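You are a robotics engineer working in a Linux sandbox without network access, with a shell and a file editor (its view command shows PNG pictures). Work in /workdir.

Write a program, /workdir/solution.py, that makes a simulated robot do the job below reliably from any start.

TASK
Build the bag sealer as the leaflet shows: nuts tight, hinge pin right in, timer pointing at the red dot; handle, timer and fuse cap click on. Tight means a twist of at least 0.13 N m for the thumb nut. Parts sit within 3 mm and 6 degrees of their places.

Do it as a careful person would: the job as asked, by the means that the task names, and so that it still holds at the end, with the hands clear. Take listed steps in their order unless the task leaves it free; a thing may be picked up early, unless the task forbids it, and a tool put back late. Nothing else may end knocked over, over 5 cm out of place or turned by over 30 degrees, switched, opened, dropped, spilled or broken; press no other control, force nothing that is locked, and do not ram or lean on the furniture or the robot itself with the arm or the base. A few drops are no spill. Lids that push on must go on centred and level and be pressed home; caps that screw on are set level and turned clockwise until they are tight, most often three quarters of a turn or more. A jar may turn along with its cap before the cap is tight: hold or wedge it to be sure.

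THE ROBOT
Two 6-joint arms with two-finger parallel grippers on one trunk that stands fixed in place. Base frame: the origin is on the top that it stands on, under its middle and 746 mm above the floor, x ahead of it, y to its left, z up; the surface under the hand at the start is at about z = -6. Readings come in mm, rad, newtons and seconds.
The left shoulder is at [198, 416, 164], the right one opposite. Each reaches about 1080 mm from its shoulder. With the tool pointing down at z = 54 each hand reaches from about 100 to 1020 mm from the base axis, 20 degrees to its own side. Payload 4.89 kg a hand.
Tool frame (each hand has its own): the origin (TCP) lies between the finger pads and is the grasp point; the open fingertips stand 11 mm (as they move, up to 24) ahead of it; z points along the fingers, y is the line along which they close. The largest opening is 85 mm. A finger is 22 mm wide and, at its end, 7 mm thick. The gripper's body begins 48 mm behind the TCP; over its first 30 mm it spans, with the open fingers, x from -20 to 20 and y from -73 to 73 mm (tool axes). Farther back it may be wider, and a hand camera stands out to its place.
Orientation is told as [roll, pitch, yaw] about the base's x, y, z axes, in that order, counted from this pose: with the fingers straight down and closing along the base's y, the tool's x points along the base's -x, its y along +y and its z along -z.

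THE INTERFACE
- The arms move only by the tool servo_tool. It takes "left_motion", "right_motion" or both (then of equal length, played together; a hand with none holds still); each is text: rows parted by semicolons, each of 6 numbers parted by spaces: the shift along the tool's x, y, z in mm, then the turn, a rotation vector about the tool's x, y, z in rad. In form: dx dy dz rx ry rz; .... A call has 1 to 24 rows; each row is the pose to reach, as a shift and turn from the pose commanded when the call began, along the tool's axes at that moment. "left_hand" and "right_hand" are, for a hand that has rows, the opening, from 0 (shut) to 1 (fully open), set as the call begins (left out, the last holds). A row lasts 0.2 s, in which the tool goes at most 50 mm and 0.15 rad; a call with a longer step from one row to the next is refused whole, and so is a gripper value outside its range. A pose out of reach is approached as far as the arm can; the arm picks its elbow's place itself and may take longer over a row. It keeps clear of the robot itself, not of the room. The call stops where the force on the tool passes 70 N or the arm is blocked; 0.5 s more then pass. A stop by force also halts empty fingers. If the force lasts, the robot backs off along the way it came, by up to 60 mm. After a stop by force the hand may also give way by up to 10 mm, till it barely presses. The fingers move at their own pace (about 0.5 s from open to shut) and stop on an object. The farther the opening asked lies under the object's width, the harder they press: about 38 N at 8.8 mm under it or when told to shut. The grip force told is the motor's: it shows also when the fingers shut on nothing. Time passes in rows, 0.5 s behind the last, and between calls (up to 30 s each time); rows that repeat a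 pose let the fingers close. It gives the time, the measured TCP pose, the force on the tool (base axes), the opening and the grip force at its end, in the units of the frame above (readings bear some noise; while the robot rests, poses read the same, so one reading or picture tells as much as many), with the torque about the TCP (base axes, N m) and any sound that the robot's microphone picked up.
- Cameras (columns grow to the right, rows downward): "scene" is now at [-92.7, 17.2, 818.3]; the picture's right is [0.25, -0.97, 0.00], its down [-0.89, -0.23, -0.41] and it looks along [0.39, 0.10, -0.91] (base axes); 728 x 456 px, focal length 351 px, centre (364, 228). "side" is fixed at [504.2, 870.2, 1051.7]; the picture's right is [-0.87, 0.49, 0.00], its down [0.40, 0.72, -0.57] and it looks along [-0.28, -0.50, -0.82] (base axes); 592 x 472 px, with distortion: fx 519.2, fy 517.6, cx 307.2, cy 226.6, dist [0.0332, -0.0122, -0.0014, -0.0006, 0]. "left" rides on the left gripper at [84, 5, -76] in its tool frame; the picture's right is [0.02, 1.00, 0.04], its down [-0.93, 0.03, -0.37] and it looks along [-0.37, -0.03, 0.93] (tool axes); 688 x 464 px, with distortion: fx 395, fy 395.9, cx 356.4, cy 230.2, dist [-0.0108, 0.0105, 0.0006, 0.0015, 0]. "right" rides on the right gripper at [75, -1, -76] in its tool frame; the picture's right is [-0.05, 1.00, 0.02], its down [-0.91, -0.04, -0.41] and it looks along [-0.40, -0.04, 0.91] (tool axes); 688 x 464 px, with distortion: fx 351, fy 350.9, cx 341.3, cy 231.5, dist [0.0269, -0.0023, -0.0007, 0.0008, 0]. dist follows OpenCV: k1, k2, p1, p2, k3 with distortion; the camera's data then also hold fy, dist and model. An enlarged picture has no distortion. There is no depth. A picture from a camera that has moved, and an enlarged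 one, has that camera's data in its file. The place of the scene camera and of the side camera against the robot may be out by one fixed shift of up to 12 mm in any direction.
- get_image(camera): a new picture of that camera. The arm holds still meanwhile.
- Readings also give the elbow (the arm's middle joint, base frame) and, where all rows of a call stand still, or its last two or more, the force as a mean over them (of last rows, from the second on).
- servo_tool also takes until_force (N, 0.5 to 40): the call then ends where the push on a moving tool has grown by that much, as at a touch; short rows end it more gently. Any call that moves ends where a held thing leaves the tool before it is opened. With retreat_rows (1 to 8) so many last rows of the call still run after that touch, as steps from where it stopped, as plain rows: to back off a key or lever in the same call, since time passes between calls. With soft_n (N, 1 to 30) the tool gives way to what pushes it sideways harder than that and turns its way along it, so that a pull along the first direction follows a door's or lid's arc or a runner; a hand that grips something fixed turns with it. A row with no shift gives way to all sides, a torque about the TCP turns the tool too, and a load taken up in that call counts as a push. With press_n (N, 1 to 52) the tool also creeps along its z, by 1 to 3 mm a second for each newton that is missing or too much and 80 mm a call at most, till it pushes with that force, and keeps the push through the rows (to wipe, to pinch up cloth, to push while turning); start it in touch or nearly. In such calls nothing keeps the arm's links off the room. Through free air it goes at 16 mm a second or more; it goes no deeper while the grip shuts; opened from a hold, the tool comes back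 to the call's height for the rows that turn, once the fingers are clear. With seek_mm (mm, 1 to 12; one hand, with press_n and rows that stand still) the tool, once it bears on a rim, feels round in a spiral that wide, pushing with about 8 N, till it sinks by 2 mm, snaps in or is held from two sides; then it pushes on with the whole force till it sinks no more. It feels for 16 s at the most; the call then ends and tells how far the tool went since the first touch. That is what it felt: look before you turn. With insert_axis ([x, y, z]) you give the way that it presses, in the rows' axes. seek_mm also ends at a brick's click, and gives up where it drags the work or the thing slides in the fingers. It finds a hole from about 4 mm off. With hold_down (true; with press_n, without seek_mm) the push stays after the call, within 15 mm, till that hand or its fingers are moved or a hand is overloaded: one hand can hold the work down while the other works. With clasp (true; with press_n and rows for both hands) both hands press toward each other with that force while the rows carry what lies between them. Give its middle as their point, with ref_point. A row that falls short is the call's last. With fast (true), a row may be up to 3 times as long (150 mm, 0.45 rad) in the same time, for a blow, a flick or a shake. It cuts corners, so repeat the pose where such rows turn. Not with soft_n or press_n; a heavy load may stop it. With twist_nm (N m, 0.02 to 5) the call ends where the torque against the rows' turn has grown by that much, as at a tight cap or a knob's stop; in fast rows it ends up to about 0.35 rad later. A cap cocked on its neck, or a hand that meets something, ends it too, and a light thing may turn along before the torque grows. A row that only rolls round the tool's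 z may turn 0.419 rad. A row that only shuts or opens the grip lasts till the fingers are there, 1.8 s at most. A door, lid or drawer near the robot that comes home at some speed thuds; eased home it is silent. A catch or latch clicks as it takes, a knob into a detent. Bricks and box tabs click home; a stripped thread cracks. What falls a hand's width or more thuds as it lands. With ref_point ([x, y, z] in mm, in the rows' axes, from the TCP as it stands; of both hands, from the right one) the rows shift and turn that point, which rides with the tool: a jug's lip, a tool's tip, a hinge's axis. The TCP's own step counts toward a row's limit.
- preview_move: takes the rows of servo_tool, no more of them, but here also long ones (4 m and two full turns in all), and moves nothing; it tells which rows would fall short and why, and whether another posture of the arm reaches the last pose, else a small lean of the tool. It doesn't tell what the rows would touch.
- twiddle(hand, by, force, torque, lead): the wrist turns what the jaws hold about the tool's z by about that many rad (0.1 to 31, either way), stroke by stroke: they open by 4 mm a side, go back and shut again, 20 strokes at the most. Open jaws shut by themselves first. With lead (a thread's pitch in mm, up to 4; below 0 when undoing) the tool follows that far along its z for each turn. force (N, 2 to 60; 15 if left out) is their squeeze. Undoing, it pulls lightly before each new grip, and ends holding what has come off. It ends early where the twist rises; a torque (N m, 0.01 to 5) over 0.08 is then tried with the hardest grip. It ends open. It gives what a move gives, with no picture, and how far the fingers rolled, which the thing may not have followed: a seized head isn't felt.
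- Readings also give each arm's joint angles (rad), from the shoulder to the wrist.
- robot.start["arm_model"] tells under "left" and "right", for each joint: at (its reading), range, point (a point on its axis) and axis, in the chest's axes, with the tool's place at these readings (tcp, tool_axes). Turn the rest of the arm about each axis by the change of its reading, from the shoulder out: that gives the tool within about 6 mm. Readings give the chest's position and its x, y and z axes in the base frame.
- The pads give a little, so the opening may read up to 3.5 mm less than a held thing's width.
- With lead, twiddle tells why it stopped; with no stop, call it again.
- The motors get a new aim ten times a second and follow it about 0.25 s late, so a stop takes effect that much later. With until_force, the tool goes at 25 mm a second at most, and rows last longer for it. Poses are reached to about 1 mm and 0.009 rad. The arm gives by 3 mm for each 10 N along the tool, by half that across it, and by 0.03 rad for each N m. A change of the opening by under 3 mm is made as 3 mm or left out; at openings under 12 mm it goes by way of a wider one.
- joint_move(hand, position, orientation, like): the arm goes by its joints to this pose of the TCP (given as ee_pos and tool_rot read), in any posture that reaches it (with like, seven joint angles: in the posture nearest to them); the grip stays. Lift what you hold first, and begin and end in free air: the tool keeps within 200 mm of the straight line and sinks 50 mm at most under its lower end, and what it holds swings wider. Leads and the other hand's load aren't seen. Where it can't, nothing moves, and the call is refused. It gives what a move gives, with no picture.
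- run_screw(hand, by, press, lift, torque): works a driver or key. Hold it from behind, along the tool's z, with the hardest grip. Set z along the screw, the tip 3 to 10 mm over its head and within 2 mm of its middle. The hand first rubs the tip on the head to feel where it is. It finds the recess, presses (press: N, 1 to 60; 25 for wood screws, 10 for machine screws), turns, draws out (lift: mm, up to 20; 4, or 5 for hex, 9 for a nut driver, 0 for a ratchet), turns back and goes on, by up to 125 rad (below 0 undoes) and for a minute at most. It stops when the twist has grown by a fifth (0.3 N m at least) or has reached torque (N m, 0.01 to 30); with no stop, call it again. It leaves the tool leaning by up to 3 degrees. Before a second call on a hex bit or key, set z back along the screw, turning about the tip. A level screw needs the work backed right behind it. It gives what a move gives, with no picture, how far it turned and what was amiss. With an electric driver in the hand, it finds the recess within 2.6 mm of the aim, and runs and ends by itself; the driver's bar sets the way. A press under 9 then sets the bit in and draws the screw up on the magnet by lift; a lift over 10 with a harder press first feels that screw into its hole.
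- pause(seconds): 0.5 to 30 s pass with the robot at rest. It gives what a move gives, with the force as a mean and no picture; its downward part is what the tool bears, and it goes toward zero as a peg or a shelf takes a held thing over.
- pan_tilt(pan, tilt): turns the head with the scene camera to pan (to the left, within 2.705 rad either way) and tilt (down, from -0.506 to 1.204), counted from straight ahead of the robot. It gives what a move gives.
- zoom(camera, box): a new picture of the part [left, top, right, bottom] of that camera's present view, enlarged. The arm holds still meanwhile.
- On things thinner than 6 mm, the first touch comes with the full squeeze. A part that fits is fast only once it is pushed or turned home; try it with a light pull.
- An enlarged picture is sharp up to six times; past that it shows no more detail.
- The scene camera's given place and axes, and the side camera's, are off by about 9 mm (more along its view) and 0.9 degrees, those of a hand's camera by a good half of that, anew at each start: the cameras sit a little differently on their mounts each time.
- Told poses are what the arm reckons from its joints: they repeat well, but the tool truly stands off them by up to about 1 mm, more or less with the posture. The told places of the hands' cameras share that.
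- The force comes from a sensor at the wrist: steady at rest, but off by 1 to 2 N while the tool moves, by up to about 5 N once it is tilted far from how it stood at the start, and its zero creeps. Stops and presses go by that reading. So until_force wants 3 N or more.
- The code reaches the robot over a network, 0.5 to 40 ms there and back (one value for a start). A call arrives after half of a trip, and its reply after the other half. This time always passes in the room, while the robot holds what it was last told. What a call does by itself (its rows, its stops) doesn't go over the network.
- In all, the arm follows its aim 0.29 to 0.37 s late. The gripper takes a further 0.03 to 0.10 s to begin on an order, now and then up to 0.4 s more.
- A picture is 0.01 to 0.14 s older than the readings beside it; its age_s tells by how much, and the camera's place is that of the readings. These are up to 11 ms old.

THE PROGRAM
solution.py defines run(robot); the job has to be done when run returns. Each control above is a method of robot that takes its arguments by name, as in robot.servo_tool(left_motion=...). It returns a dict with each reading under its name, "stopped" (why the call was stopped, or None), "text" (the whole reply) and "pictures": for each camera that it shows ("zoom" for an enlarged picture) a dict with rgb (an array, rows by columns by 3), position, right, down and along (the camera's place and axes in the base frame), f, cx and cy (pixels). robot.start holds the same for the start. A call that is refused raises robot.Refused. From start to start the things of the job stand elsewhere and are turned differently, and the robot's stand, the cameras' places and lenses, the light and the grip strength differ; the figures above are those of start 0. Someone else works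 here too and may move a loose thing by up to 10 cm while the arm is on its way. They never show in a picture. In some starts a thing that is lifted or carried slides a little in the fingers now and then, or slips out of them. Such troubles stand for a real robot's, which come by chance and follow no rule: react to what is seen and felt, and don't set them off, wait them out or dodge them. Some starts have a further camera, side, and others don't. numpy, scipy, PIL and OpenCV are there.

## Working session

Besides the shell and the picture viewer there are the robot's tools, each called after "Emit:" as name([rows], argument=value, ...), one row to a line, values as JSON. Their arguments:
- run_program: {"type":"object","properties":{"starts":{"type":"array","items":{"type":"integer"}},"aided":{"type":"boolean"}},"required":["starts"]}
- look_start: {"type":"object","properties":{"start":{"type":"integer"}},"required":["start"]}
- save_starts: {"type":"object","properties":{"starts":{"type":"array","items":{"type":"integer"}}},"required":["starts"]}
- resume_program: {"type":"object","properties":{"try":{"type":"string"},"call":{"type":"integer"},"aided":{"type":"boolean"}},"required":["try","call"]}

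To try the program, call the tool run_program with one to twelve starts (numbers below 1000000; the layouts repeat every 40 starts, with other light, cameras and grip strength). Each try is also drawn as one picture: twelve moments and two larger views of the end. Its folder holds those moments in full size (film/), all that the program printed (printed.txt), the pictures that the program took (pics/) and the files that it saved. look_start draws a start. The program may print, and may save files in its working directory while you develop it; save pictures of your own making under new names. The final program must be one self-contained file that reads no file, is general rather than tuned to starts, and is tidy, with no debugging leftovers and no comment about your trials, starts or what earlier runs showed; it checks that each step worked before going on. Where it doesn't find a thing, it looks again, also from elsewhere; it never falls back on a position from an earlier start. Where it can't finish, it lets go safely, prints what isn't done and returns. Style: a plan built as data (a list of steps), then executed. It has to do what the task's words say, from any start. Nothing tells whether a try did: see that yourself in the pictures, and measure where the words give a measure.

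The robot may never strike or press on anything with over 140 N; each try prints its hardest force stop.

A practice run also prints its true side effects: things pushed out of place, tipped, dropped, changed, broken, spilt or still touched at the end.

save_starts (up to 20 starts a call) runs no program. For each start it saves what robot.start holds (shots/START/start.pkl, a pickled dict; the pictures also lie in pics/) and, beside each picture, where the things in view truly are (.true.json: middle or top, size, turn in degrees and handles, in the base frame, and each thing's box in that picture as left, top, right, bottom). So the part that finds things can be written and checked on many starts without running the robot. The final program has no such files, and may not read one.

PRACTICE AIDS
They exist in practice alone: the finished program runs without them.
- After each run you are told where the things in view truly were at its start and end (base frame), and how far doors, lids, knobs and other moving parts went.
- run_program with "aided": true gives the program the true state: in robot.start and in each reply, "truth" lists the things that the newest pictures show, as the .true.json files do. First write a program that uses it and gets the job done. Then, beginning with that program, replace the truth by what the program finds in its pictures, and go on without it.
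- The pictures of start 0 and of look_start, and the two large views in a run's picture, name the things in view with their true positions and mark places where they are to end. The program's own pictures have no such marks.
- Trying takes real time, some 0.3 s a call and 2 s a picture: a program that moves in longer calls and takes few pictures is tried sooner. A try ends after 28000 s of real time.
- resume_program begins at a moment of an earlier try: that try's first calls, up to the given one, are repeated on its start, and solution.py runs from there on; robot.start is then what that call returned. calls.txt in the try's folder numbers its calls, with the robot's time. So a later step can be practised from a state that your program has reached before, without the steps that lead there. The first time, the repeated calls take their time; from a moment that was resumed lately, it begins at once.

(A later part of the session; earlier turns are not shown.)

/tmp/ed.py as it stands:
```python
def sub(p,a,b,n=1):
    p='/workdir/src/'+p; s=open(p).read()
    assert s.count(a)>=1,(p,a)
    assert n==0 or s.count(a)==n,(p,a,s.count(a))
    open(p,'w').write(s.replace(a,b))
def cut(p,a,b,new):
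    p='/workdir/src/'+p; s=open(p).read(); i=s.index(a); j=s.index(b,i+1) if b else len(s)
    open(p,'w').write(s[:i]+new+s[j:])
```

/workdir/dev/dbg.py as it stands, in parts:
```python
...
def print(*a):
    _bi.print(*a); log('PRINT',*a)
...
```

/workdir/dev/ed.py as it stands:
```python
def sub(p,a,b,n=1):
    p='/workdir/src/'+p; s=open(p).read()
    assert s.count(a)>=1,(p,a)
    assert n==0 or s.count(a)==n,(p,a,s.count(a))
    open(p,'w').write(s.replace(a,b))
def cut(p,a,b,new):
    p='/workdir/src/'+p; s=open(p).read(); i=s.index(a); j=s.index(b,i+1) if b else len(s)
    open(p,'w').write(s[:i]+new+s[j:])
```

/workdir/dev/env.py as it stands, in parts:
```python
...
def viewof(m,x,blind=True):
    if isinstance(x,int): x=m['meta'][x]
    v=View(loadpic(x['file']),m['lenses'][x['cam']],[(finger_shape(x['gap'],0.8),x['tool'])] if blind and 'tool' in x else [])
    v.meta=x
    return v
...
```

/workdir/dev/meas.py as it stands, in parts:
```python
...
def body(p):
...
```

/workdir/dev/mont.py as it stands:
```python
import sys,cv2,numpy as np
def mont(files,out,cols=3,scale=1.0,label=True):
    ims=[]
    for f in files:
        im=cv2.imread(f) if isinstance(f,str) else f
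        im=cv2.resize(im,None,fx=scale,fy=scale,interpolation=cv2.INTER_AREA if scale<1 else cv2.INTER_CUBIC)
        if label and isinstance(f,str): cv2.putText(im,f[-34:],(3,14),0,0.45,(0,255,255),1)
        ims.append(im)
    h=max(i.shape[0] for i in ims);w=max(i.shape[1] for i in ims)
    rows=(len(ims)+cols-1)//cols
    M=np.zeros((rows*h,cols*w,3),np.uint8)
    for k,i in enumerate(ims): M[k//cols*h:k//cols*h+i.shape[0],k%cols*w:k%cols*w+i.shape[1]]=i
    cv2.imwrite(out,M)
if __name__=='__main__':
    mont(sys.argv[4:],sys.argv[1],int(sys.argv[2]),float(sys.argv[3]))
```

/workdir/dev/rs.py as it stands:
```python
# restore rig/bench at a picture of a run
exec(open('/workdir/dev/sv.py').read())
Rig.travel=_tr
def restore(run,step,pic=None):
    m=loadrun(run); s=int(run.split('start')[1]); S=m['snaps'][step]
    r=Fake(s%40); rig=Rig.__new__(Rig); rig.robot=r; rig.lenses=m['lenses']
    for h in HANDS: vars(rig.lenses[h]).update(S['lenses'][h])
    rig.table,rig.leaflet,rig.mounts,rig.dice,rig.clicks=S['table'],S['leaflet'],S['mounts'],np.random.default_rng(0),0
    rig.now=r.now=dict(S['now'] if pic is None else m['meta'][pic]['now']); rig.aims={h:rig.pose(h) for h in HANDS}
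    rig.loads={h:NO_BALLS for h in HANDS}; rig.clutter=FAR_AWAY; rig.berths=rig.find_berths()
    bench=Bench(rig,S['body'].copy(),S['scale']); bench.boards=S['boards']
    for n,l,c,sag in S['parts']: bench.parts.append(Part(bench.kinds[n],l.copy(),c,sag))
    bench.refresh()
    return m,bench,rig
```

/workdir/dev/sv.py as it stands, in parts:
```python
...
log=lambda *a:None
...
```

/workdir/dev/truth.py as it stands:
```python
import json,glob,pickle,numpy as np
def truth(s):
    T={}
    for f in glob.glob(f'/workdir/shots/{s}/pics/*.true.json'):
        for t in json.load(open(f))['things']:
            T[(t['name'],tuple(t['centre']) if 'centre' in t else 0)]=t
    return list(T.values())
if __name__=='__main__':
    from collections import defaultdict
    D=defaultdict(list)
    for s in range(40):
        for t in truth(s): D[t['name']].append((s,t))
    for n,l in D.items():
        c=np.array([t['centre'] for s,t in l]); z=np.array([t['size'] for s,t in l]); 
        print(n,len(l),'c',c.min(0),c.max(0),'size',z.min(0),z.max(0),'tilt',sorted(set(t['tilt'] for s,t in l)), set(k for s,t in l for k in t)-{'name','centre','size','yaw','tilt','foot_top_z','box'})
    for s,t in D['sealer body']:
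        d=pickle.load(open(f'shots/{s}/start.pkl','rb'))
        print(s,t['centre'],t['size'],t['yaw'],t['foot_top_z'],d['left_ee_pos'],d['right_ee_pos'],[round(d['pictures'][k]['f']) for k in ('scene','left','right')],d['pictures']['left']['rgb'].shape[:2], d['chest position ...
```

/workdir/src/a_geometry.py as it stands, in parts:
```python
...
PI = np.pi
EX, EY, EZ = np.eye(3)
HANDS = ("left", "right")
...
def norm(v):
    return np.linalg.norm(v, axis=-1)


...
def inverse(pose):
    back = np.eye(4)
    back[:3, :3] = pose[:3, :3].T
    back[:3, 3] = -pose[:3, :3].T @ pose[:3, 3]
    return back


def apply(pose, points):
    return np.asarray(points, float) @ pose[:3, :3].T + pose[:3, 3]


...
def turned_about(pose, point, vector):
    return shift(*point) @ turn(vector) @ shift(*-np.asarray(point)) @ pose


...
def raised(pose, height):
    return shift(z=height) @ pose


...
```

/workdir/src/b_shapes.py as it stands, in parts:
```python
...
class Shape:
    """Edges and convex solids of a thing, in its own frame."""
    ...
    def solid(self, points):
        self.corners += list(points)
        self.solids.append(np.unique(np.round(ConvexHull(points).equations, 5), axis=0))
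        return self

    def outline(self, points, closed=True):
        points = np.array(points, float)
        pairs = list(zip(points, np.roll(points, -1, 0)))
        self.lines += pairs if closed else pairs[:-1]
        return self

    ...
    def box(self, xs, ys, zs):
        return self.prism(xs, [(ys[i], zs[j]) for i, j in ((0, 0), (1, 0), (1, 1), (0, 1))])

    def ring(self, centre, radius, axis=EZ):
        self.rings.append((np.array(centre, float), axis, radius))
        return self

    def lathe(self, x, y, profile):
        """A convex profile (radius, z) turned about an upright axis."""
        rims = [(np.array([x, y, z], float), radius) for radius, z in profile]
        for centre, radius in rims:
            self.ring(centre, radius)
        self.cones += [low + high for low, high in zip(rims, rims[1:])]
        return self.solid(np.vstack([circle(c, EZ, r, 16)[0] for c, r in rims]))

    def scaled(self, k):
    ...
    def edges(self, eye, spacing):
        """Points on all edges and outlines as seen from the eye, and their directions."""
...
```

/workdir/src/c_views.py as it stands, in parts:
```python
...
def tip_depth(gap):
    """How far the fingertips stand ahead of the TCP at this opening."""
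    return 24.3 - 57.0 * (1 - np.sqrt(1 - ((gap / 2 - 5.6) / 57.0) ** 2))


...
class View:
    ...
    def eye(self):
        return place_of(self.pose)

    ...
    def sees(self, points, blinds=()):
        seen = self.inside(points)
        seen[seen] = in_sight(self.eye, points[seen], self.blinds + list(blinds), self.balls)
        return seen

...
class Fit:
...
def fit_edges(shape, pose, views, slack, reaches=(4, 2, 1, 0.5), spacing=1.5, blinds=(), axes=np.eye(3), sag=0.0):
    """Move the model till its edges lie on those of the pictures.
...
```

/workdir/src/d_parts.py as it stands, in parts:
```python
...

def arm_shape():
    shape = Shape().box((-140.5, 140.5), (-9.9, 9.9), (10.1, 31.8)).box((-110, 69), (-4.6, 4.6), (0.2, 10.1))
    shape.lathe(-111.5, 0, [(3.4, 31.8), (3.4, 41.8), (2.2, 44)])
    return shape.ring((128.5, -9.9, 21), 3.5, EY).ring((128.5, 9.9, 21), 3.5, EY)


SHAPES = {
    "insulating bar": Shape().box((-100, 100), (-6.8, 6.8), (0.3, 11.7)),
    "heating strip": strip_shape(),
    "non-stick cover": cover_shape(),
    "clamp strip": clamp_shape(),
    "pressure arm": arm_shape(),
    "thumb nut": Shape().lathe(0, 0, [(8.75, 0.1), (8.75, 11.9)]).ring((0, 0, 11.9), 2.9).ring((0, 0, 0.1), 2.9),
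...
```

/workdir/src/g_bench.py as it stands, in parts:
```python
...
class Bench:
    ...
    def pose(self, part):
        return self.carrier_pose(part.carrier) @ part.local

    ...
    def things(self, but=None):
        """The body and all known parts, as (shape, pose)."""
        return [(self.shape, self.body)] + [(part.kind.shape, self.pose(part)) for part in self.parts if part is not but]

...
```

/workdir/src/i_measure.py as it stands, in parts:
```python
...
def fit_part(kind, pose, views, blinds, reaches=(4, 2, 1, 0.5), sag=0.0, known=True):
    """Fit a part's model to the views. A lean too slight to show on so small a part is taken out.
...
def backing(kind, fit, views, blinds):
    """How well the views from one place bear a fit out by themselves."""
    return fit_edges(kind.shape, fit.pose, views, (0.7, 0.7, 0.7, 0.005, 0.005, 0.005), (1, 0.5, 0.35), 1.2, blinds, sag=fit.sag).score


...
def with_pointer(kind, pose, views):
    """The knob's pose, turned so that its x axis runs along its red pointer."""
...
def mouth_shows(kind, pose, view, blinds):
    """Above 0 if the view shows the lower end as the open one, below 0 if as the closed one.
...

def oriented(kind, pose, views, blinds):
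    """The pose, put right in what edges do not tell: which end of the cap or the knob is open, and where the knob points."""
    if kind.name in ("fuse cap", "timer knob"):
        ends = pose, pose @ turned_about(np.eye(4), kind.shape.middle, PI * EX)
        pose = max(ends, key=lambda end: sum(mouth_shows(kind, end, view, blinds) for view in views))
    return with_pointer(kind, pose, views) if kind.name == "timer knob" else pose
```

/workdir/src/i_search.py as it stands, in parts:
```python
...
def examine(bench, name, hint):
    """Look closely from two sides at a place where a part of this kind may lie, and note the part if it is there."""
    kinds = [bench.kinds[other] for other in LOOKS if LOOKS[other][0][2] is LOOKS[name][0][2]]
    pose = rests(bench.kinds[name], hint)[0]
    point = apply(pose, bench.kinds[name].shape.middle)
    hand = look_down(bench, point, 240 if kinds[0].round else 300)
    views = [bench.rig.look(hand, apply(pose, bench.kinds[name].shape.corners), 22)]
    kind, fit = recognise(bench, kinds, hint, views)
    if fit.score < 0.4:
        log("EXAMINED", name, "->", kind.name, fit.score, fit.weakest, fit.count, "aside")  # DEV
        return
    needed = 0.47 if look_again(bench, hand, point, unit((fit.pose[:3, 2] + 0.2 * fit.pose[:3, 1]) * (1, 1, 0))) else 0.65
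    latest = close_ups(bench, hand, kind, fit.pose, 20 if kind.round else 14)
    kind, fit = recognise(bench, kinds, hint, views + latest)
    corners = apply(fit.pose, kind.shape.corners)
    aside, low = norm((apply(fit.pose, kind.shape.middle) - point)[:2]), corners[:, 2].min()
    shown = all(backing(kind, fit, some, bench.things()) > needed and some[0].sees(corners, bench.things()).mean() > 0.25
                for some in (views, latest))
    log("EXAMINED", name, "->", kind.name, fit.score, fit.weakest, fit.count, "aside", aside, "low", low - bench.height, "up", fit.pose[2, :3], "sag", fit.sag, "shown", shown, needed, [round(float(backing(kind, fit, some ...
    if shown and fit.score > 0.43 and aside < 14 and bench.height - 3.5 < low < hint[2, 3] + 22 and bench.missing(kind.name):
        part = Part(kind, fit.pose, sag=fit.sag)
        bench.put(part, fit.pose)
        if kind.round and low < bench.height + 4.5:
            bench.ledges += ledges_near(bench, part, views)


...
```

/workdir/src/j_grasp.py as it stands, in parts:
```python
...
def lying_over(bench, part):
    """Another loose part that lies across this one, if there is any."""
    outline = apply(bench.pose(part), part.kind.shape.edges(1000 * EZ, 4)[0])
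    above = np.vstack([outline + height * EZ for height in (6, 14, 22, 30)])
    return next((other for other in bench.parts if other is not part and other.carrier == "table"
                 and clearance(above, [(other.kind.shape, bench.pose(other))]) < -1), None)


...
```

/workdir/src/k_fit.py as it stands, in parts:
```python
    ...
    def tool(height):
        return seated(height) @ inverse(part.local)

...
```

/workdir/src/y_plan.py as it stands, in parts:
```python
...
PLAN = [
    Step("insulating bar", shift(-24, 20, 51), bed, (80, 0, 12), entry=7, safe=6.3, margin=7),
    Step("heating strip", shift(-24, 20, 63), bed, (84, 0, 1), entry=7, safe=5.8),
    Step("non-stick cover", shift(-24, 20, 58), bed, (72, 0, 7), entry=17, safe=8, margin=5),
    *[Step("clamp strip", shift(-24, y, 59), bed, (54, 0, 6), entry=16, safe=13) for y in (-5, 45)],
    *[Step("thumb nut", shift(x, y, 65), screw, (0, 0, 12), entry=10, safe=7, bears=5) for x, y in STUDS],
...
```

```bash
cd /workdir/dev; grep -n "def viewof" -A8 env.py; ls ../runs | tail -50 | tr '\n' ' '; cat > t53.py <<'E'
exec(open('/workdir/dev/rs.py').read())
import re
for run in sys.argv[1:]:
    run=os.path.basename(run)
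    try: m,b,rig=restore(run,12)
    except Exception as e: print(run,'no'); continue
    P=[p for p in b.parts if p.kind.name=='pressure arm']
    if not P: continue
    p=P[0]; k=p.kind
    T=open(f'/workdir/runs/{run}/log.txt').read().split('======= 12')[1].split('pick fit')[0]
    ids=[int(x) for x in re.findall(r'pic (\d+) ',T)]
    V=[viewof(m,i) for i in ids]; bl=b.things(but=p)
    f=fit_part(k,b.pose(p),V,bl)
    o=f.pose@turned_about(np.eye(4),k.shape.middle,PI*EZ)
    print(run,len(V),'up',f.pose[2,:3].round(1),f'{f.score:.2f}',f'{backing(k,f,V,bl):.3f} {backing(k,Fit(o),V,bl)-backing(k,f,V,bl):+.3f}',flush=True)
E
python3 t53.py ../runs/021_* ../runs/020_*
```

```text
32:def viewof(m,x,blind=True):
33-    if isinstance(x,int): x=m['meta'][x]
34-    v=View(loadpic(x['file']),m['lenses'][x['cam']],[(finger_shape(x['gap'],0.8),x['tool'])] if blind and 'tool' in x else [])
35-    v.meta=x
36-    return v
37-def loadcal(s):
38-    m=loadrun(f'006_start{s}'); cal=pickle.load(open(f'/workdir/dev/cal{s}.pkl','rb'))
39-    for h in HANDS: m['lenses'][h].error=cal[h][0]
40-    m['scale']=np.mean([cal[h][2] for h in HANDS]); m['z']=np.mean([cal[h][1][2,3] for h in HANDS]); m['body']=cal['left'][1]
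015_start237 015_start239 016_start240 016_start242 016_start244 016_start245 016_start249 016_start253 016_start255 016_start256 016_start258 016_start259 016_start277 016_start279 019_start240 019_start253 019_start300 019_start301 019_start302 019_start303 019_start306 019_start307 019_start309 019_start310 019_start311 019_start312 020_start400 020_start414 020_start415 020_start416 020_start420 020_start421 020_start430 020_start433 020_start434 020_start435 020_start436 020_start438 021_start240 021_start310 021_start400 021_start414 021_start422 021_start423 021_start425 021_start426 021_start427 021_start428 021_start429 021_start436 021_start240 4 up [ 0. -0.  1.] 0.74 0.736 +0.037
021_start310 4 up [ 0. -0.  1.] 0.82 0.823 -0.039
021_start400 3 up [ 0. -0.  1.] 0.83 0.830 +0.017
021_start414 4 up [-0.  0.  1.] 0.82 0.819 +0.069
021_start422 3 up [0. 0. 1.] 0.84 0.836 -0.055
021_start423 3 up [-0.  0.  1.] 0.82 0.822 -0.064
021_start425 4 up [0. 0. 1.] 0.85 0.847 +0.038
021_start426 3 up [-0.  0.  1.] 0.77 0.766 +0.007
021_start427 3 up [0. 0. 1.] 0.81 0.809 -0.045
021_start428 3 up [0. 0. 1.] 0.86 0.862 -0.071
021_start429 4 up [ 0. -0.  1.] 0.81 0.811 +0.065
021_start436 no
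020_start400 no
020_start414 no
020_start415 4 up [0. 0. 1.] 0.78 0.777 +0.048
020_start416 4 up [-0. -0.  1.] 0.85 0.875 -0.144
020_start420 3 up [ 0. -0.  1.] 0.76 0.766 +0.017
020_start421 3 up [-0.  0.  1.] 0.84 0.843 +0.028
020_start430 4 up [ 0. -0.  1.] 0.81 0.807 +0.017
020_start433 4 up [ 0. -0.  1.] 0.87 0.873 +0.023
020_start434 4 up [-0. -0.  1.] 0.91 0.911 -0.125
020_start435 5 up [ 0. -1. -0.] 0.81 0.814 -0.090
020_start436 no
020_start438 3 up [0. 0. 1.] 0.86 0.862 -0.076
```

```bash
cd /workdir/dev; cat ../src/b_shapes.py; cat > t53.py <<'E'
exec(open('/workdir/dev/rs.py').read())
import re
S=Shape().lathe(-111.5, 0, [(3.4, 31.8), (3.4, 41.8), (2.2, 44)]).ring((128.5, -9.9, 21), 3.5, EY).ring((128.5, 9.9, 21), 3.5, EY).solid(list(itertools.product((-140.5, 140.5), (-9.9, 9.9), (10.1, 31.8))))
def ev(sh,pose,V,bl):
    f=fit_edges(sh,pose,V,(0.7,0.7,0.7,0,0,0),(1,0.5,0.35),0.6,bl)
    return f'{f.score:.2f}/{f.count}'
for run in sys.argv[1:]:
    run=os.path.basename(run)
    try: m,b,rig=restore(run,12)
    except Exception as e: print(run,'no'); continue
    P=[p for p in b.parts if p.kind.name=='pressure arm']
    if not P: continue
    p=P[0]; k=p.kind; sh=S.scaled(b.scale)
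    T=open(f'/workdir/runs/{run}/log.txt').read().split('======= 12')[1]
    ids=[int(x) for x in re.findall(r'pic (\d+) ',T.split('pick fit')[0])]
    V=[viewof(m,i) for i in ids]; bl=b.things(but=p)
    f=fit_part(k,b.pose(p),V,bl)
    F=turned_about(np.eye(4),k.shape.middle,PI*EZ)
    print(run,len(V),f'{f.score:.2f}',ev(sh,f.pose,V,bl),ev(sh,f.pose@F,V,bl),end=' | ')
    # first measure over the body
    U=T.split('  part ')[0]; U=U[U.rindex('pick fit'):]
    ids=[int(x) for x in re.findall(r'pic (\d+) ',U)][-7:]
    V=[viewof(m,i) for i in ids]; h=V[-1].meta['cam']; tool=V[-1].meta['tool']
    seat=b.seat(PLAN[12]); 
    for v in V:
        pass
    for cam in HANDS:
        own=[v for v in V if v.meta['cam']==cam]
        if own:
            fb=fit_edges(b.shape,b.body,own,(3,3,1,0.002,0.002,0.008),(3,1.5,0.8,0.5,0.35),1.0,b.things()[1:])
            if cam!=h:
                for v in own: v.pose=b.body@inverse(fb.pose)@v.pose
    g=raised(seat,tool[2,3]-tip_depth(19)-12-seat[2,3])
    f=fit_part(k,g,V,bl)
    print(f'{f.score:.2f}',ev(sh,f.pose,V,bl),ev(sh,f.pose@F,V,bl),f'{backing(k,Fit(f.pose@F),V,bl)-backing(k,f,V,bl):+.3f}',flush=True)
E
python3 t53.py ../runs/021_* ../runs/020_*
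```

```text
# ---------------------------------------------------------------- shapes

def circle(centre, axis, radius, count):
    """Points on a circle, and the directions from its centre to them."""
    u = unit(np.cross(axis, EX if abs(axis[0]) < 0.9 else EY))
    angle = (np.arange(count) + 0.5) * 2 * PI / count
    out = np.outer(np.cos(angle), u) + np.outer(np.sin(angle), np.cross(axis, u))
    return centre + radius * out, out


def hidden(solids, eye, points, slack=0.25):
    """Which points lie behind one of the convex solids, seen from the eye."""
    gone = np.zeros(len(points), bool)
    rays = points - eye
    for planes in solids:
        start = planes[:, :3] @ eye + planes[:, 3] + slack
        rate = rays @ planes[:, :3].T
        rate[np.abs(rate) < 1e-9] = 1e-9
        cross = -start / rate
        enter = np.where(rate < 0, cross, 0.0).max(1)
        leave = np.where(rate > 0, cross, 1.0).min(1)
        gone |= enter < leave
    return gone


def sagged(points, sag):
    """The points of a limp part that hangs down by sag at 67 mm to both sides of its middle."""
    x = points[:, 0]
    reach = np.maximum(np.abs(x) - 8, 0) / 59
    return points - np.c_[np.sign(x) * 0.01 * sag ** 2 * reach ** 2, 0 * x, sag * reach ** 1.5]


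class Shape:
    """Edges and convex solids of a thing, in its own frame."""

    def __init__(self, limp=False):
        self.lines, self.rings, self.cones = [], [], []
        self.solids, self.corners, self.limp = [], [], limp

    def solid(self, points):
        self.corners += list(points)
        self.solids.append(np.unique(np.round(ConvexHull(points).equations, 5), axis=0))
        return self

    def outline(self, points, closed=True):
        points = np.array(points, float)
        pairs = list(zip(points, np.roll(points, -1, 0)))
        self.lines += pairs if closed else pairs[:-1]
        return self

    def rectangle(self, xs, ys, z):
        return self.outline([(xs[i], ys[j], z) for i, j in ((0, 0), (1, 0), (1, 1), (0, 1))])

    def prism(self, xs, section):
        """A convex section (y, z) drawn out along x."""
        ends = [np.array([(x, y, z) for y, z in section], float) for x in xs]
        self.outline(ends[0]).outline(ends[1])
        self.lines += list(zip(*ends))
        return self.solid(np.vstack(ends))

    def box(self, xs, ys, zs):
        return self.prism(xs, [(ys[i], zs[j]) for i, j in ((0, 0), (1, 0), (1, 1), (0, 1))])

    def ring(self, centre, radius, axis=EZ):
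        self.rings.append((np.array(centre, float), axis, radius))
        return self

    def lathe(self, x, y, profile):
        """A convex profile (radius, z) turned about an upright axis."""
        rims = [(np.array([x, y, z], float), radius) for radius, z in profile]
        for centre, radius in rims:
            self.ring(centre, radius)
        self.cones += [low + high for low, high in zip(rims, rims[1:])]
        return self.solid(np.vstack([circle(c, EZ, r, 16)[0] for c, r in rims]))

    def scaled(self, k):
        shape = Shape(self.limp)
        shape.lines = [(k * a, k * b) for a, b in self.lines]
        shape.rings = [(k * centre, axis, k * radius) for centre, axis, radius in self.rings]
        shape.cones = [tuple(k * value for value in cone) for cone in self.cones]
        shape.solids = [planes * (1, 1, 1, k) for planes in self.solids]
        shape.corners = k * np.array(self.corners)
        return shape

    @cached_property
    def middle(self):
        return (np.min(self.corners, 0) + np.max(self.corners, 0)) / 2

    @cached_property
    def radius(self):
        return norm(self.corners - self.middle).max()

    def distance(self, points):
        """About how far the points, given in the shape's frame, are outside its solids."""
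        return np.min([(points @ planes[:, :3].T + planes[:, 3]).max(-1) for planes in self.solids], 0)

    def balls(self):
        """A row of balls (x, y, z, radius) that covers the shape."""
        size = np.ptp(self.corners, axis=0)
        way = np.eye(3)[size.argmax()] * max(size.max() - np.median(size), 0) / 2
        radius = max(norm(np.sort(size)[:2]) / 2, 8) + 2
        return np.linspace([*self.middle - way, radius], [*self.middle + way, radius], int(size.max() / radius) + 1)

    def edges(self, eye, spacing):
        """Points on all edges and outlines as seen from the eye, and their directions."""
        lines = list(self.lines)
        for low, r0, high, r1 in self.cones:
            away = (eye - low)[:2]
            lean = (r0 + (r1 - r0) * (eye[2] - low[2]) / (high[2] - low[2])) / max(norm(away), 1e-6)
            if abs(lean) < 1:
                for side in (-1, 1):
                    out = heading(np.arctan2(away[1], away[0]) + side * np.arccos(lean))
                    lines.append((low + r0 * out, high + r1 * out))
        points, ways = [], []
        for a, b in lines:
            count = int(round(norm(b - a) / spacing))
            points.append(a + np.outer((np.arange(count) + 0.5) / max(count, 1), b - a))
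            ways.append(np.tile(unit(b - a), (count, 1)))
        for centre, axis, radius in self.rings:
            rim, out = circle(centre, axis, radius, max(10, int(2 * PI * radius / spacing)))
            points.append(rim)
            ways.append(np.cross(axis, out))
        return np.vstack(points), np.vstack(ways)
021_start240 4 0.74 0.43/430 0.08/68 | 0.81 0.62/417 0.11/420 -0.065
021_start310 4 0.82 0.09/68 0.49/428 | 0.75 0.04/386 0.65/312 +0.074
021_start400 3 0.83 0.44/214 0.01/68 | 0.83 0.63/345 0.07/417 -0.070
021_start414 4 0.82 0.39/440 0.06/70 | 0.79 0.57/315 0.19/391 -0.055
021_start422 3 0.84 0.75/151 0.13/218 | 0.81 0.62/373 0.07/351 -0.060
021_start423 3 0.82 0.87/70 0.13/218 | 0.75 0.57/358 0.22/391 -0.039
021_start425 4 0.85 0.38/302 0.04/68 | 0.76 0.55/411 0.21/417 -0.051
021_start426 3 0.77 0.49/220 0.04/70 | 0.86 0.64/359 0.14/394 -0.069
021_start427 3 0.81 0.77/146 0.12/214 | 0.82 0.71/308 0.05/386 -0.081
021_start428 3 0.86 0.92/68 0.12/214 | 0.84 0.69/353 0.15/312 -0.069
021_start429 4 0.81 0.48/436 0.00/70 | 0.84 0.73/282 0.00/319 -0.073
021_start436 no
020_start400 no
020_start414 no
020_start415 4 0.78 0.56/436 0.31/70 | 0.82 0.70/319 0.03/317 -0.076
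020_start416 4 0.85 0.00/0 0.00/395 | 0.84 0.61/386 0.03/312 -0.051
020_start420 3 0.76 0.42/216 0.18/68 | 0.85 0.63/420 0.09/348 -0.057
020_start421 3 0.84 0.53/218 0.22/70 | 0.71 0.54/429 0.03/429 -0.070
020_start430 4 0.81 0.49/238 0.01/68 | 0.60 0.50/395 0.11/312 -0.034
020_start433 4 0.87 0.44/246 0.02/72 | 0.79 0.63/444 0.05/334 -0.059
020_start434 4 0.91 0.79/70 0.06/436 | 0.78 0.65/321 0.13/394 -0.065
020_start435 5 0.81 0.65/214 0.12/358 | 0.81 0.59/429 0.09/494 -0.070
020_start436 no
020_start438 3 0.86 0.89/70 0.13/249 | 0.79 0.62/321 0.05/394 -0.063
```

```bash
cd /workdir/dev; cp -r ../src ../old/src_021; cat > /tmp/e.py <<'E'
import sys; sys.path.insert(0,'/workdir/dev')
from ed import *
cut('d_parts.py','def arm_shape():','SHAPES = {','''def arm_signs():
    """What tells the ends of the pressure arm apart: the handle's peg and the hinge hole."""
    shape = Shape().lathe(-111.5, 0, [(3.4, 31.8), (3.4, 41.8), (2.2, 44)])
    return shape.ring((128.5, -9.9, 21), 3.5, EY).ring((128.5, 9.9, 21), 3.5, EY)


''')
sub('d_parts.py','"pressure arm": arm_shape(),','"pressure arm": arm_signs().box((-140.5, 140.5), (-9.9, 9.9), (10.1, 31.8)).box((-110, 69), (-4.6, 4.6), (0.2, 10.1)),')
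cut('i_measure.py','def oriented(',None,'''def oriented(kind, pose, views, blinds):
    """The pose, put right in what the outline does not tell: which end is which, and where the knob points."""
    if kind.name == "pressure arm":
        ends = pose, pose @ turned_about(np.eye(4), kind.shape.middle, PI * EZ)
        signs = arm_signs().scaled(kind.shape.radius / SHAPES[kind.name].radius)
        fits = [fit_edges(signs, end, views, (0.7, 0.7, 0.7, 0, 0, 0), (1, 0.5, 0.35), 0.6, [*blinds, (kind.shape, end)]) for end in ends]
        log("  signs", [(round(float(f.score), 2), f.count) for f in fits])  # DEV
        return ends[1] if fits[1].count > 40 and fits[1].score > max(fits[0].score + 0.15, 0.35) else pose
    if kind.name in ("fuse cap", "timer knob"):
        ends = pose, pose @ turned_about(np.eye(4), kind.shape.middle, PI * EX)
        pose = max(ends, key=lambda end: sum(mouth_shows(kind, end, view, blinds) for view in views))
    return with_pointer(kind, pose, views) if kind.name == "timer knob" else pose
''')
sub('b_shapes.py','''    def distance(self, points):''','''    @cached_property
    def skeleton(self):
        return self.edges(1000 * EZ, 4)[0]

    def distance(self, points):''')
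sub('j_grasp.py','part.kind.shape.edges(1000 * EZ, 4)[0]','part.kind.shape.skeleton')
sub('i_search.py','''    corners = apply(fit.pose, kind.shape.corners)
    aside, low = norm((apply(fit.pose, kind.shape.middle) - point)[:2]), corners[:, 2].min()
    shown = all(backing(kind, fit, some, bench.things()) > needed and some[0].sees(corners, bench.things()).mean() > 0.25
''','''    outline = apply(fit.pose, kind.shape.skeleton)
    aside, low = norm((apply(fit.pose, kind.shape.middle) - point)[:2]), outline[:, 2].min()
    shown = all(backing(kind, fit, some, bench.things()) > needed and some[0].sees(outline, bench.things()).mean() > 0.25
''')
E
python3 /tmp/e.py; cat > t53.py <<'E'
exec(open('/workdir/dev/rs.py').read())
import re
def log(*a): print(a[1],end=' ')
for run in sys.argv[1:]:
    run=os.path.basename(run)
    try: m,b,rig=restore(run,12)
    except Exception as e: continue
    P=[p for p in b.parts if p.kind.name=='pressure arm']
    if not P: continue
    p=P[0]; k=p.kind
    T=open(f'/workdir/runs/{run}/log.txt').read().split('======= 12')[1]
    ids=[int(x) for x in re.findall(r'pic (\d+) ',T.split('pick fit')[0])]
    V=[viewof(m,i) for i in ids]; bl=b.things(but=p)
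    f=fit_part(k,b.pose(p),V,bl)
    print(run[-3:],end=' '); print('FLIP' if not np.allclose(oriented(k,f.pose,V,bl),f.pose) else '',end='; ')
E
python3 t53.py ../runs/021_* ../runs/020_* ../runs/019_* ../runs/016_*; echo; n=$(grep -n "======= 7" ../runs/021_start436/log.txt | cut -d: -f1); sed -n "$n,\$p" ../runs/021_start436/log.txt | cut -c1-110 | head -50
```

```text
240 [(0.45, 288), (0.48, 136)] ; 310 [(0.43, 116), (0.45, 284)] ; 400 [(0.44, 210), (0.01, 68)] ; 414 [(0.35, 312), (0.06, 70)] ; 422 [(0.75, 150), (0.11, 214)] ; 423 [(0.87, 70), (0.13, 216)] ; 425 [(0.41, 245), (0.04, 68)] ; 426 [(0.49, 220), (0.04, 70)] ; 427 [(0.77, 146), (0.11, 208)] ; 428 [(0.92, 68), (0.16, 160)] ; 429 [(0.53, 376), (0.0, 70)] ; 415 [(0.58, 364), (0.34, 82)] ; 416 [(0.0, 0), (0.0, 395)] ; 420 [(0.39, 198), (0.18, 68)] ; 421 [(0.55, 146), (0.22, 70)] ; 430 [(0.47, 140), (0.01, 68)] ; 433 [(0.45, 238), (0.02, 72)] ; 434 [(0.92, 70), (0.08, 332)] ; 435 [(0.64, 216), (0.15, 276)] ; 438 [(0.89, 70), (0.17, 179)] ; 253 [(0.6, 218), (0.08, 194)] ; 300 [(0.51, 267), (0.44, 102)] ; 301 [(0.49, 307), (0.44, 140)] ; 302 [(0.87, 70), (0.11, 261)] ; 303 [(0.89, 70), (0.06, 372)] ; 306 [(0.63, 166), (0.07, 270)] ; 307 [(0.91, 136), (0.04, 290)] ; 309 [(0.35, 278), (0.0, 70)] ; 311 [(0.89, 136), (0.08, 327)] ; 312 [(0.44, 216), (0.0, 0)] ; 242 [(0.63, 312), (0.06, 136)] ; 244 [(0.51, 402), (0.46, 136)] ; 245 [(0.53, 414), (0.92, 70)] FLIP; 249 [(0.85, 72), (0.07, 444)] ; 255 [(0.53, 146), (0.32, 70)] ; 256 [(0.68, 403), (0.02, 283)] ; 258 [(0.59, 430), (0.07, 98)] ; 259 [(0.89, 72), (0.06, 108)] ; 277 [(0.47, 424), (0.51, 140)] ; 279 [(0.89, 112), (0.12, 314)] ; 
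======= 7 thumb nut t 820.6 call 498 real 2287
  misfit [-175.9  -445.57  -59.07] [ 0. -0. -0.]
  misfit [ -15.1  -426.72  -59.56] [ 0.  0. -0.]
  misfit [ -15.1  -426.72  -59.56] [ 0.  0. -0.]
choice thumb nut 28.617 right 25 (array([3.72, 4.71, 1.5 ]), array([ 0.,  0., -1.]))
   #499 t=830.2 servo l n=20 p=[563.6,385.2,276.9] r=[0.0,0.0,0.747] F=[0.5,-0.5,-0.6] T=[0.08,0.05,-0.02] gap
PRINT thumb nut: the arms are in each other's way
choice thumb nut 28.617 right 25 (array([3.72, 4.71, 1.5 ]), array([ 0.,  0., -1.]))
   #500 t=841.8 servo l n=24 p=[182.5,911.0,276.7] r=[0.003,0.004,2.14] F=[0.3,-0.2,-0.3] T=[0.04,0.04,-0.01] 
   #501 t=844.9 servo l n=12 p=[-162.1,873.7,276.6] r=[0.0,0.005,2.84] F=[0.0,-0.3,0.2] T=[0.04,-0.01,0.0] gap
PRINT thumb nut: the arms are in each other's way
   #502 t=852.2 servo l n=24 p=[405.7,657.1,400.7] r=[0.003,-0.003,1.004] F=[0.3,-0.4,-0.5] T=[0.05,0.05,0.0] 
   #503 t=853.7 servo l n=4 p=[435.3,560.5,419.1] r=[0.002,0.002,0.698] F=[0.0,0.4,-0.3] T=[-0.06,0.0,-0.01] g
   #504 t=858.0 servo r n=18 p=[443.3,-360.4,297.7] r=[-0.006,-0.005,-0.203] F=[-0.1,0.5,-0.2] T=[-0.08,-0.01,
choice thumb nut 28.617 right 25 (array([3.72, 4.71, 1.5 ]), array([ 0.,  0., -1.]))
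   #505 t=864.5 servo l n=8 p=[562.7,384.6,277.2] r=[-0.002,0.002,0.196] F=[-0.2,-0.5,-0.8] T=[0.07,-0.05,0.0]
PRINT thumb nut: the arms are in each other's way
   #506 t=867.8 servo l n=4 p=[556.4,510.7,276.9] r=[-0.005,0.002,0.445] F=[-0.6,-0.3,-0.5] T=[0.06,-0.1,-0.01
   #507 t=869.3 servo r n=4 p=[417.8,-267.9,297.4] r=[-0.005,-0.007,0.042] F=[0.2,0.7,-0.2] T=[-0.1,0.02,-0.01
choice thumb nut 28.617 right 25 (array([3.72, 4.71, 1.5 ]), array([ 0.,  0., -1.]))
   #508 t=875.9 servo l n=8 p=[538.5,261.6,276.5] r=[0.002,-0.002,-0.056] F=[-0.6,-0.8,-1.1] T=[0.12,-0.09,0.0
PRINT thumb nut: the arms are in each other's way
   #509 t=879.7 servo l n=8 p=[447.6,458.4,296.3] r=[-0.002,0.003,0.447] F=[1.5,-0.5,-0.7] T=[0.11,0.18,-0.01]
   #510 t=882.8 servo r n=12 p=[424.5,-552.6,298.1] r=[0.0,-0.009,-0.703] F=[0.0,0.9,0.1] T=[-0.13,0.0,-0.01] 
choice thumb nut 28.617 right 25 (array([3.72, 4.71, 1.5 ]), array([ 0.,  0., -1.]))
   #511 t=889.5 servo l n=8 p=[538.2,261.4,277.0] r=[-0.002,-0.003,-0.057] F=[0.1,-0.3,-0.6] T=[0.04,0.01,0.01
PRINT thumb nut: the arms are in each other's way
   #512 t=892.5 servo l n=4 p=[417.5,268.0,297.1] r=[0.002,-0.006,-0.056] F=[-0.3,-1.1,-0.1] T=[0.17,-0.06,0.0
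   #513 t=894.0 servo r n=4 p=[446.3,-457.3,298.1] r=[-0.005,-0.007,-0.452] F=[-0.1,0.0,0.0] T=[0.02,-0.03,-0.
choice thumb nut 28.617 right 25 (array([3.72, 4.71, 1.5 ]), array([ 0.,  0., -1.]))
   #514 t=900.6 servo l n=8 p=[563.5,384.7,277.0] r=[-0.002,0.003,0.19] F=[0.8,-0.6,-0.6] T=[0.09,0.1,0.01] ga
PRINT thumb nut: the arms are in each other's way
   #515 t=904.9 servo l n=8 p=[426.1,553.1,297.0] r=[0.0,0.0,0.695] F=[0.4,-0.2,-0.8] T=[0.04,0.04,-0.01] gap=
   #516 t=906.4 servo r n=4 p=[562.7,-384.8,277.4] r=[-0.004,-0.003,-0.208] F=[-0.4,0.1,0.3] T=[-0.02,-0.07,-0
choice thumb nut 28.617 right 25 (array([3.72, 4.71, 1.5 ]), array([ 0.,  0., -1.]))
   #517 t=913.7 servo l n=12 p=[538.4,261.9,276.3] r=[0.005,0.0,-0.058] F=[-0.2,-0.5,-0.8] T=[0.08,-0.05,-0.01
PRINT thumb nut: the arms are in each other's way
   #518 t=917.7 servo l n=12 p=[518.6,630.4,277.4] r=[-0.005,0.0,0.693] F=[0.7,-0.2,-0.9] T=[0.04,0.09,0.0] ga
   #519 t=920.0 servo r n=8 p=[425.2,-552.6,297.5] r=[0.0,-0.003,-0.703] F=[0.6,1.0,0.1] T=[-0.14,0.09,-0.01] 
   #520 t=921.5 servo l n=4 p=[651.0,555.1,263.9] r=[0.004,0.0,0.447] F=[-0.3,-1.2,-0.8] T=[0.15,-0.04,-0.01] 
   #521 t=924.6 servo r n=12 p=[418.7,-267.8,296.6] r=[-0.002,-0.005,0.046] F=[0.2,0.5,-0.2] T=[-0.07,0.02,-0.
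PRINT Not done: thumb nut, thumb nut, ceramic fuse, fuse cap, timer knob, pressure arm, hinge pin, arm handle
real time 2441.606 cpu 154.057 MB 345.976
```

```bash
cd /workdir/dev; cat > /tmp/e.py <<'E'
import sys; sys.path.insert(0,'/workdir/dev')
from ed import *
cut('d_parts.py','def arm_signs():','SHAPES = {','''def arm_shape(signs_only=False):
    """The pressure arm; with signs_only it has no edges but those that tell its ends apart: the peg's and the hinge hole's."""
    shape, beam = Shape(), ((-140.5, 140.5), (-9.9, 9.9), (10.1, 31.8))
    if signs_only:
        shape.solid(list(itertools.product(*beam)))
    else:
        shape.box(*beam).box((-110, 69), (-4.6, 4.6), (0.2, 10.1))
    shape.lathe(-111.5, 0, [(3.4, 31.8), (3.4, 41.8), (2.2, 44)])
    return shape.ring((128.5, -9.9, 21), 3.5, EY).ring((128.5, 9.9, 21), 3.5, EY)


''')
sub('d_parts.py','"pressure arm": arm_signs().box((-140.5, 140.5), (-9.9, 9.9), (10.1, 31.8)).box((-110, 69), (-4.6, 4.6), (0.2, 10.1)),','"pressure arm": arm_shape(),')
sub('i_measure.py','arm_signs().scaled','arm_shape(signs_only=True).scaled')
sub('i_measure.py','[*blinds, (kind.shape, end)])','blinds)')
E
python3 /tmp/e.py; python3 t53.py ../runs/021_* ../runs/020_* ../runs/019_* ../runs/016_*
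```

```text
240 [(0.43, 430), (0.08, 68)] ; 310 [(0.09, 68), (0.49, 428)] FLIP; 400 [(0.44, 214), (0.01, 68)] ; 414 [(0.39, 440), (0.06, 70)] ; 422 [(0.75, 151), (0.13, 218)] ; 423 [(0.87, 70), (0.13, 218)] ; 425 [(0.38, 302), (0.04, 68)] ; 426 [(0.49, 220), (0.04, 70)] ; 427 [(0.77, 146), (0.12, 214)] ; 428 [(0.92, 68), (0.12, 214)] ; 429 [(0.48, 436), (0.0, 70)] ; 415 [(0.56, 436), (0.31, 70)] ; 416 [(0.0, 0), (0.0, 395)] ; 420 [(0.42, 216), (0.18, 68)] ; 421 [(0.53, 218), (0.22, 70)] ; 430 [(0.49, 238), (0.01, 68)] ; 433 [(0.44, 246), (0.02, 72)] ; 434 [(0.79, 70), (0.06, 436)] ; 435 [(0.65, 214), (0.12, 358)] ; 438 [(0.89, 70), (0.13, 249)] ; 253 [(0.59, 274), (0.08, 388)] ; 300 [(0.51, 272), (0.44, 102)] ; 301 [(0.45, 349), (0.26, 92)] ; 302 [(0.87, 70), (0.1, 265)] ; 303 [(0.89, 70), (0.05, 436)] ; 306 [(0.57, 220), (0.06, 322)] ; 307 [(0.89, 92), (0.09, 428)] ; 309 [(0.4, 434), (0.0, 70)] ; 311 [(0.89, 136), (0.09, 336)] ; 312 [(0.44, 218), (0.11, 70)] ; 242 [(0.62, 318), (0.06, 138)] ; 244 [(0.5, 428), (0.22, 80)] ; 245 [(0.54, 434), (0.23, 84)] ; 249 [(0.85, 72), (0.07, 448)] ; 255 [(0.5, 231), (0.32, 70)] ; 256 [(0.61, 345), (0.02, 283)] ; 258 [(0.59, 428), (0.05, 282)] ; 259 [(0.89, 72), (0.12, 177)] ; 277 [(0.46, 436), (0.48, 116)] ; 279 [(0.88, 68), (0.11, 430)] ; 
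```

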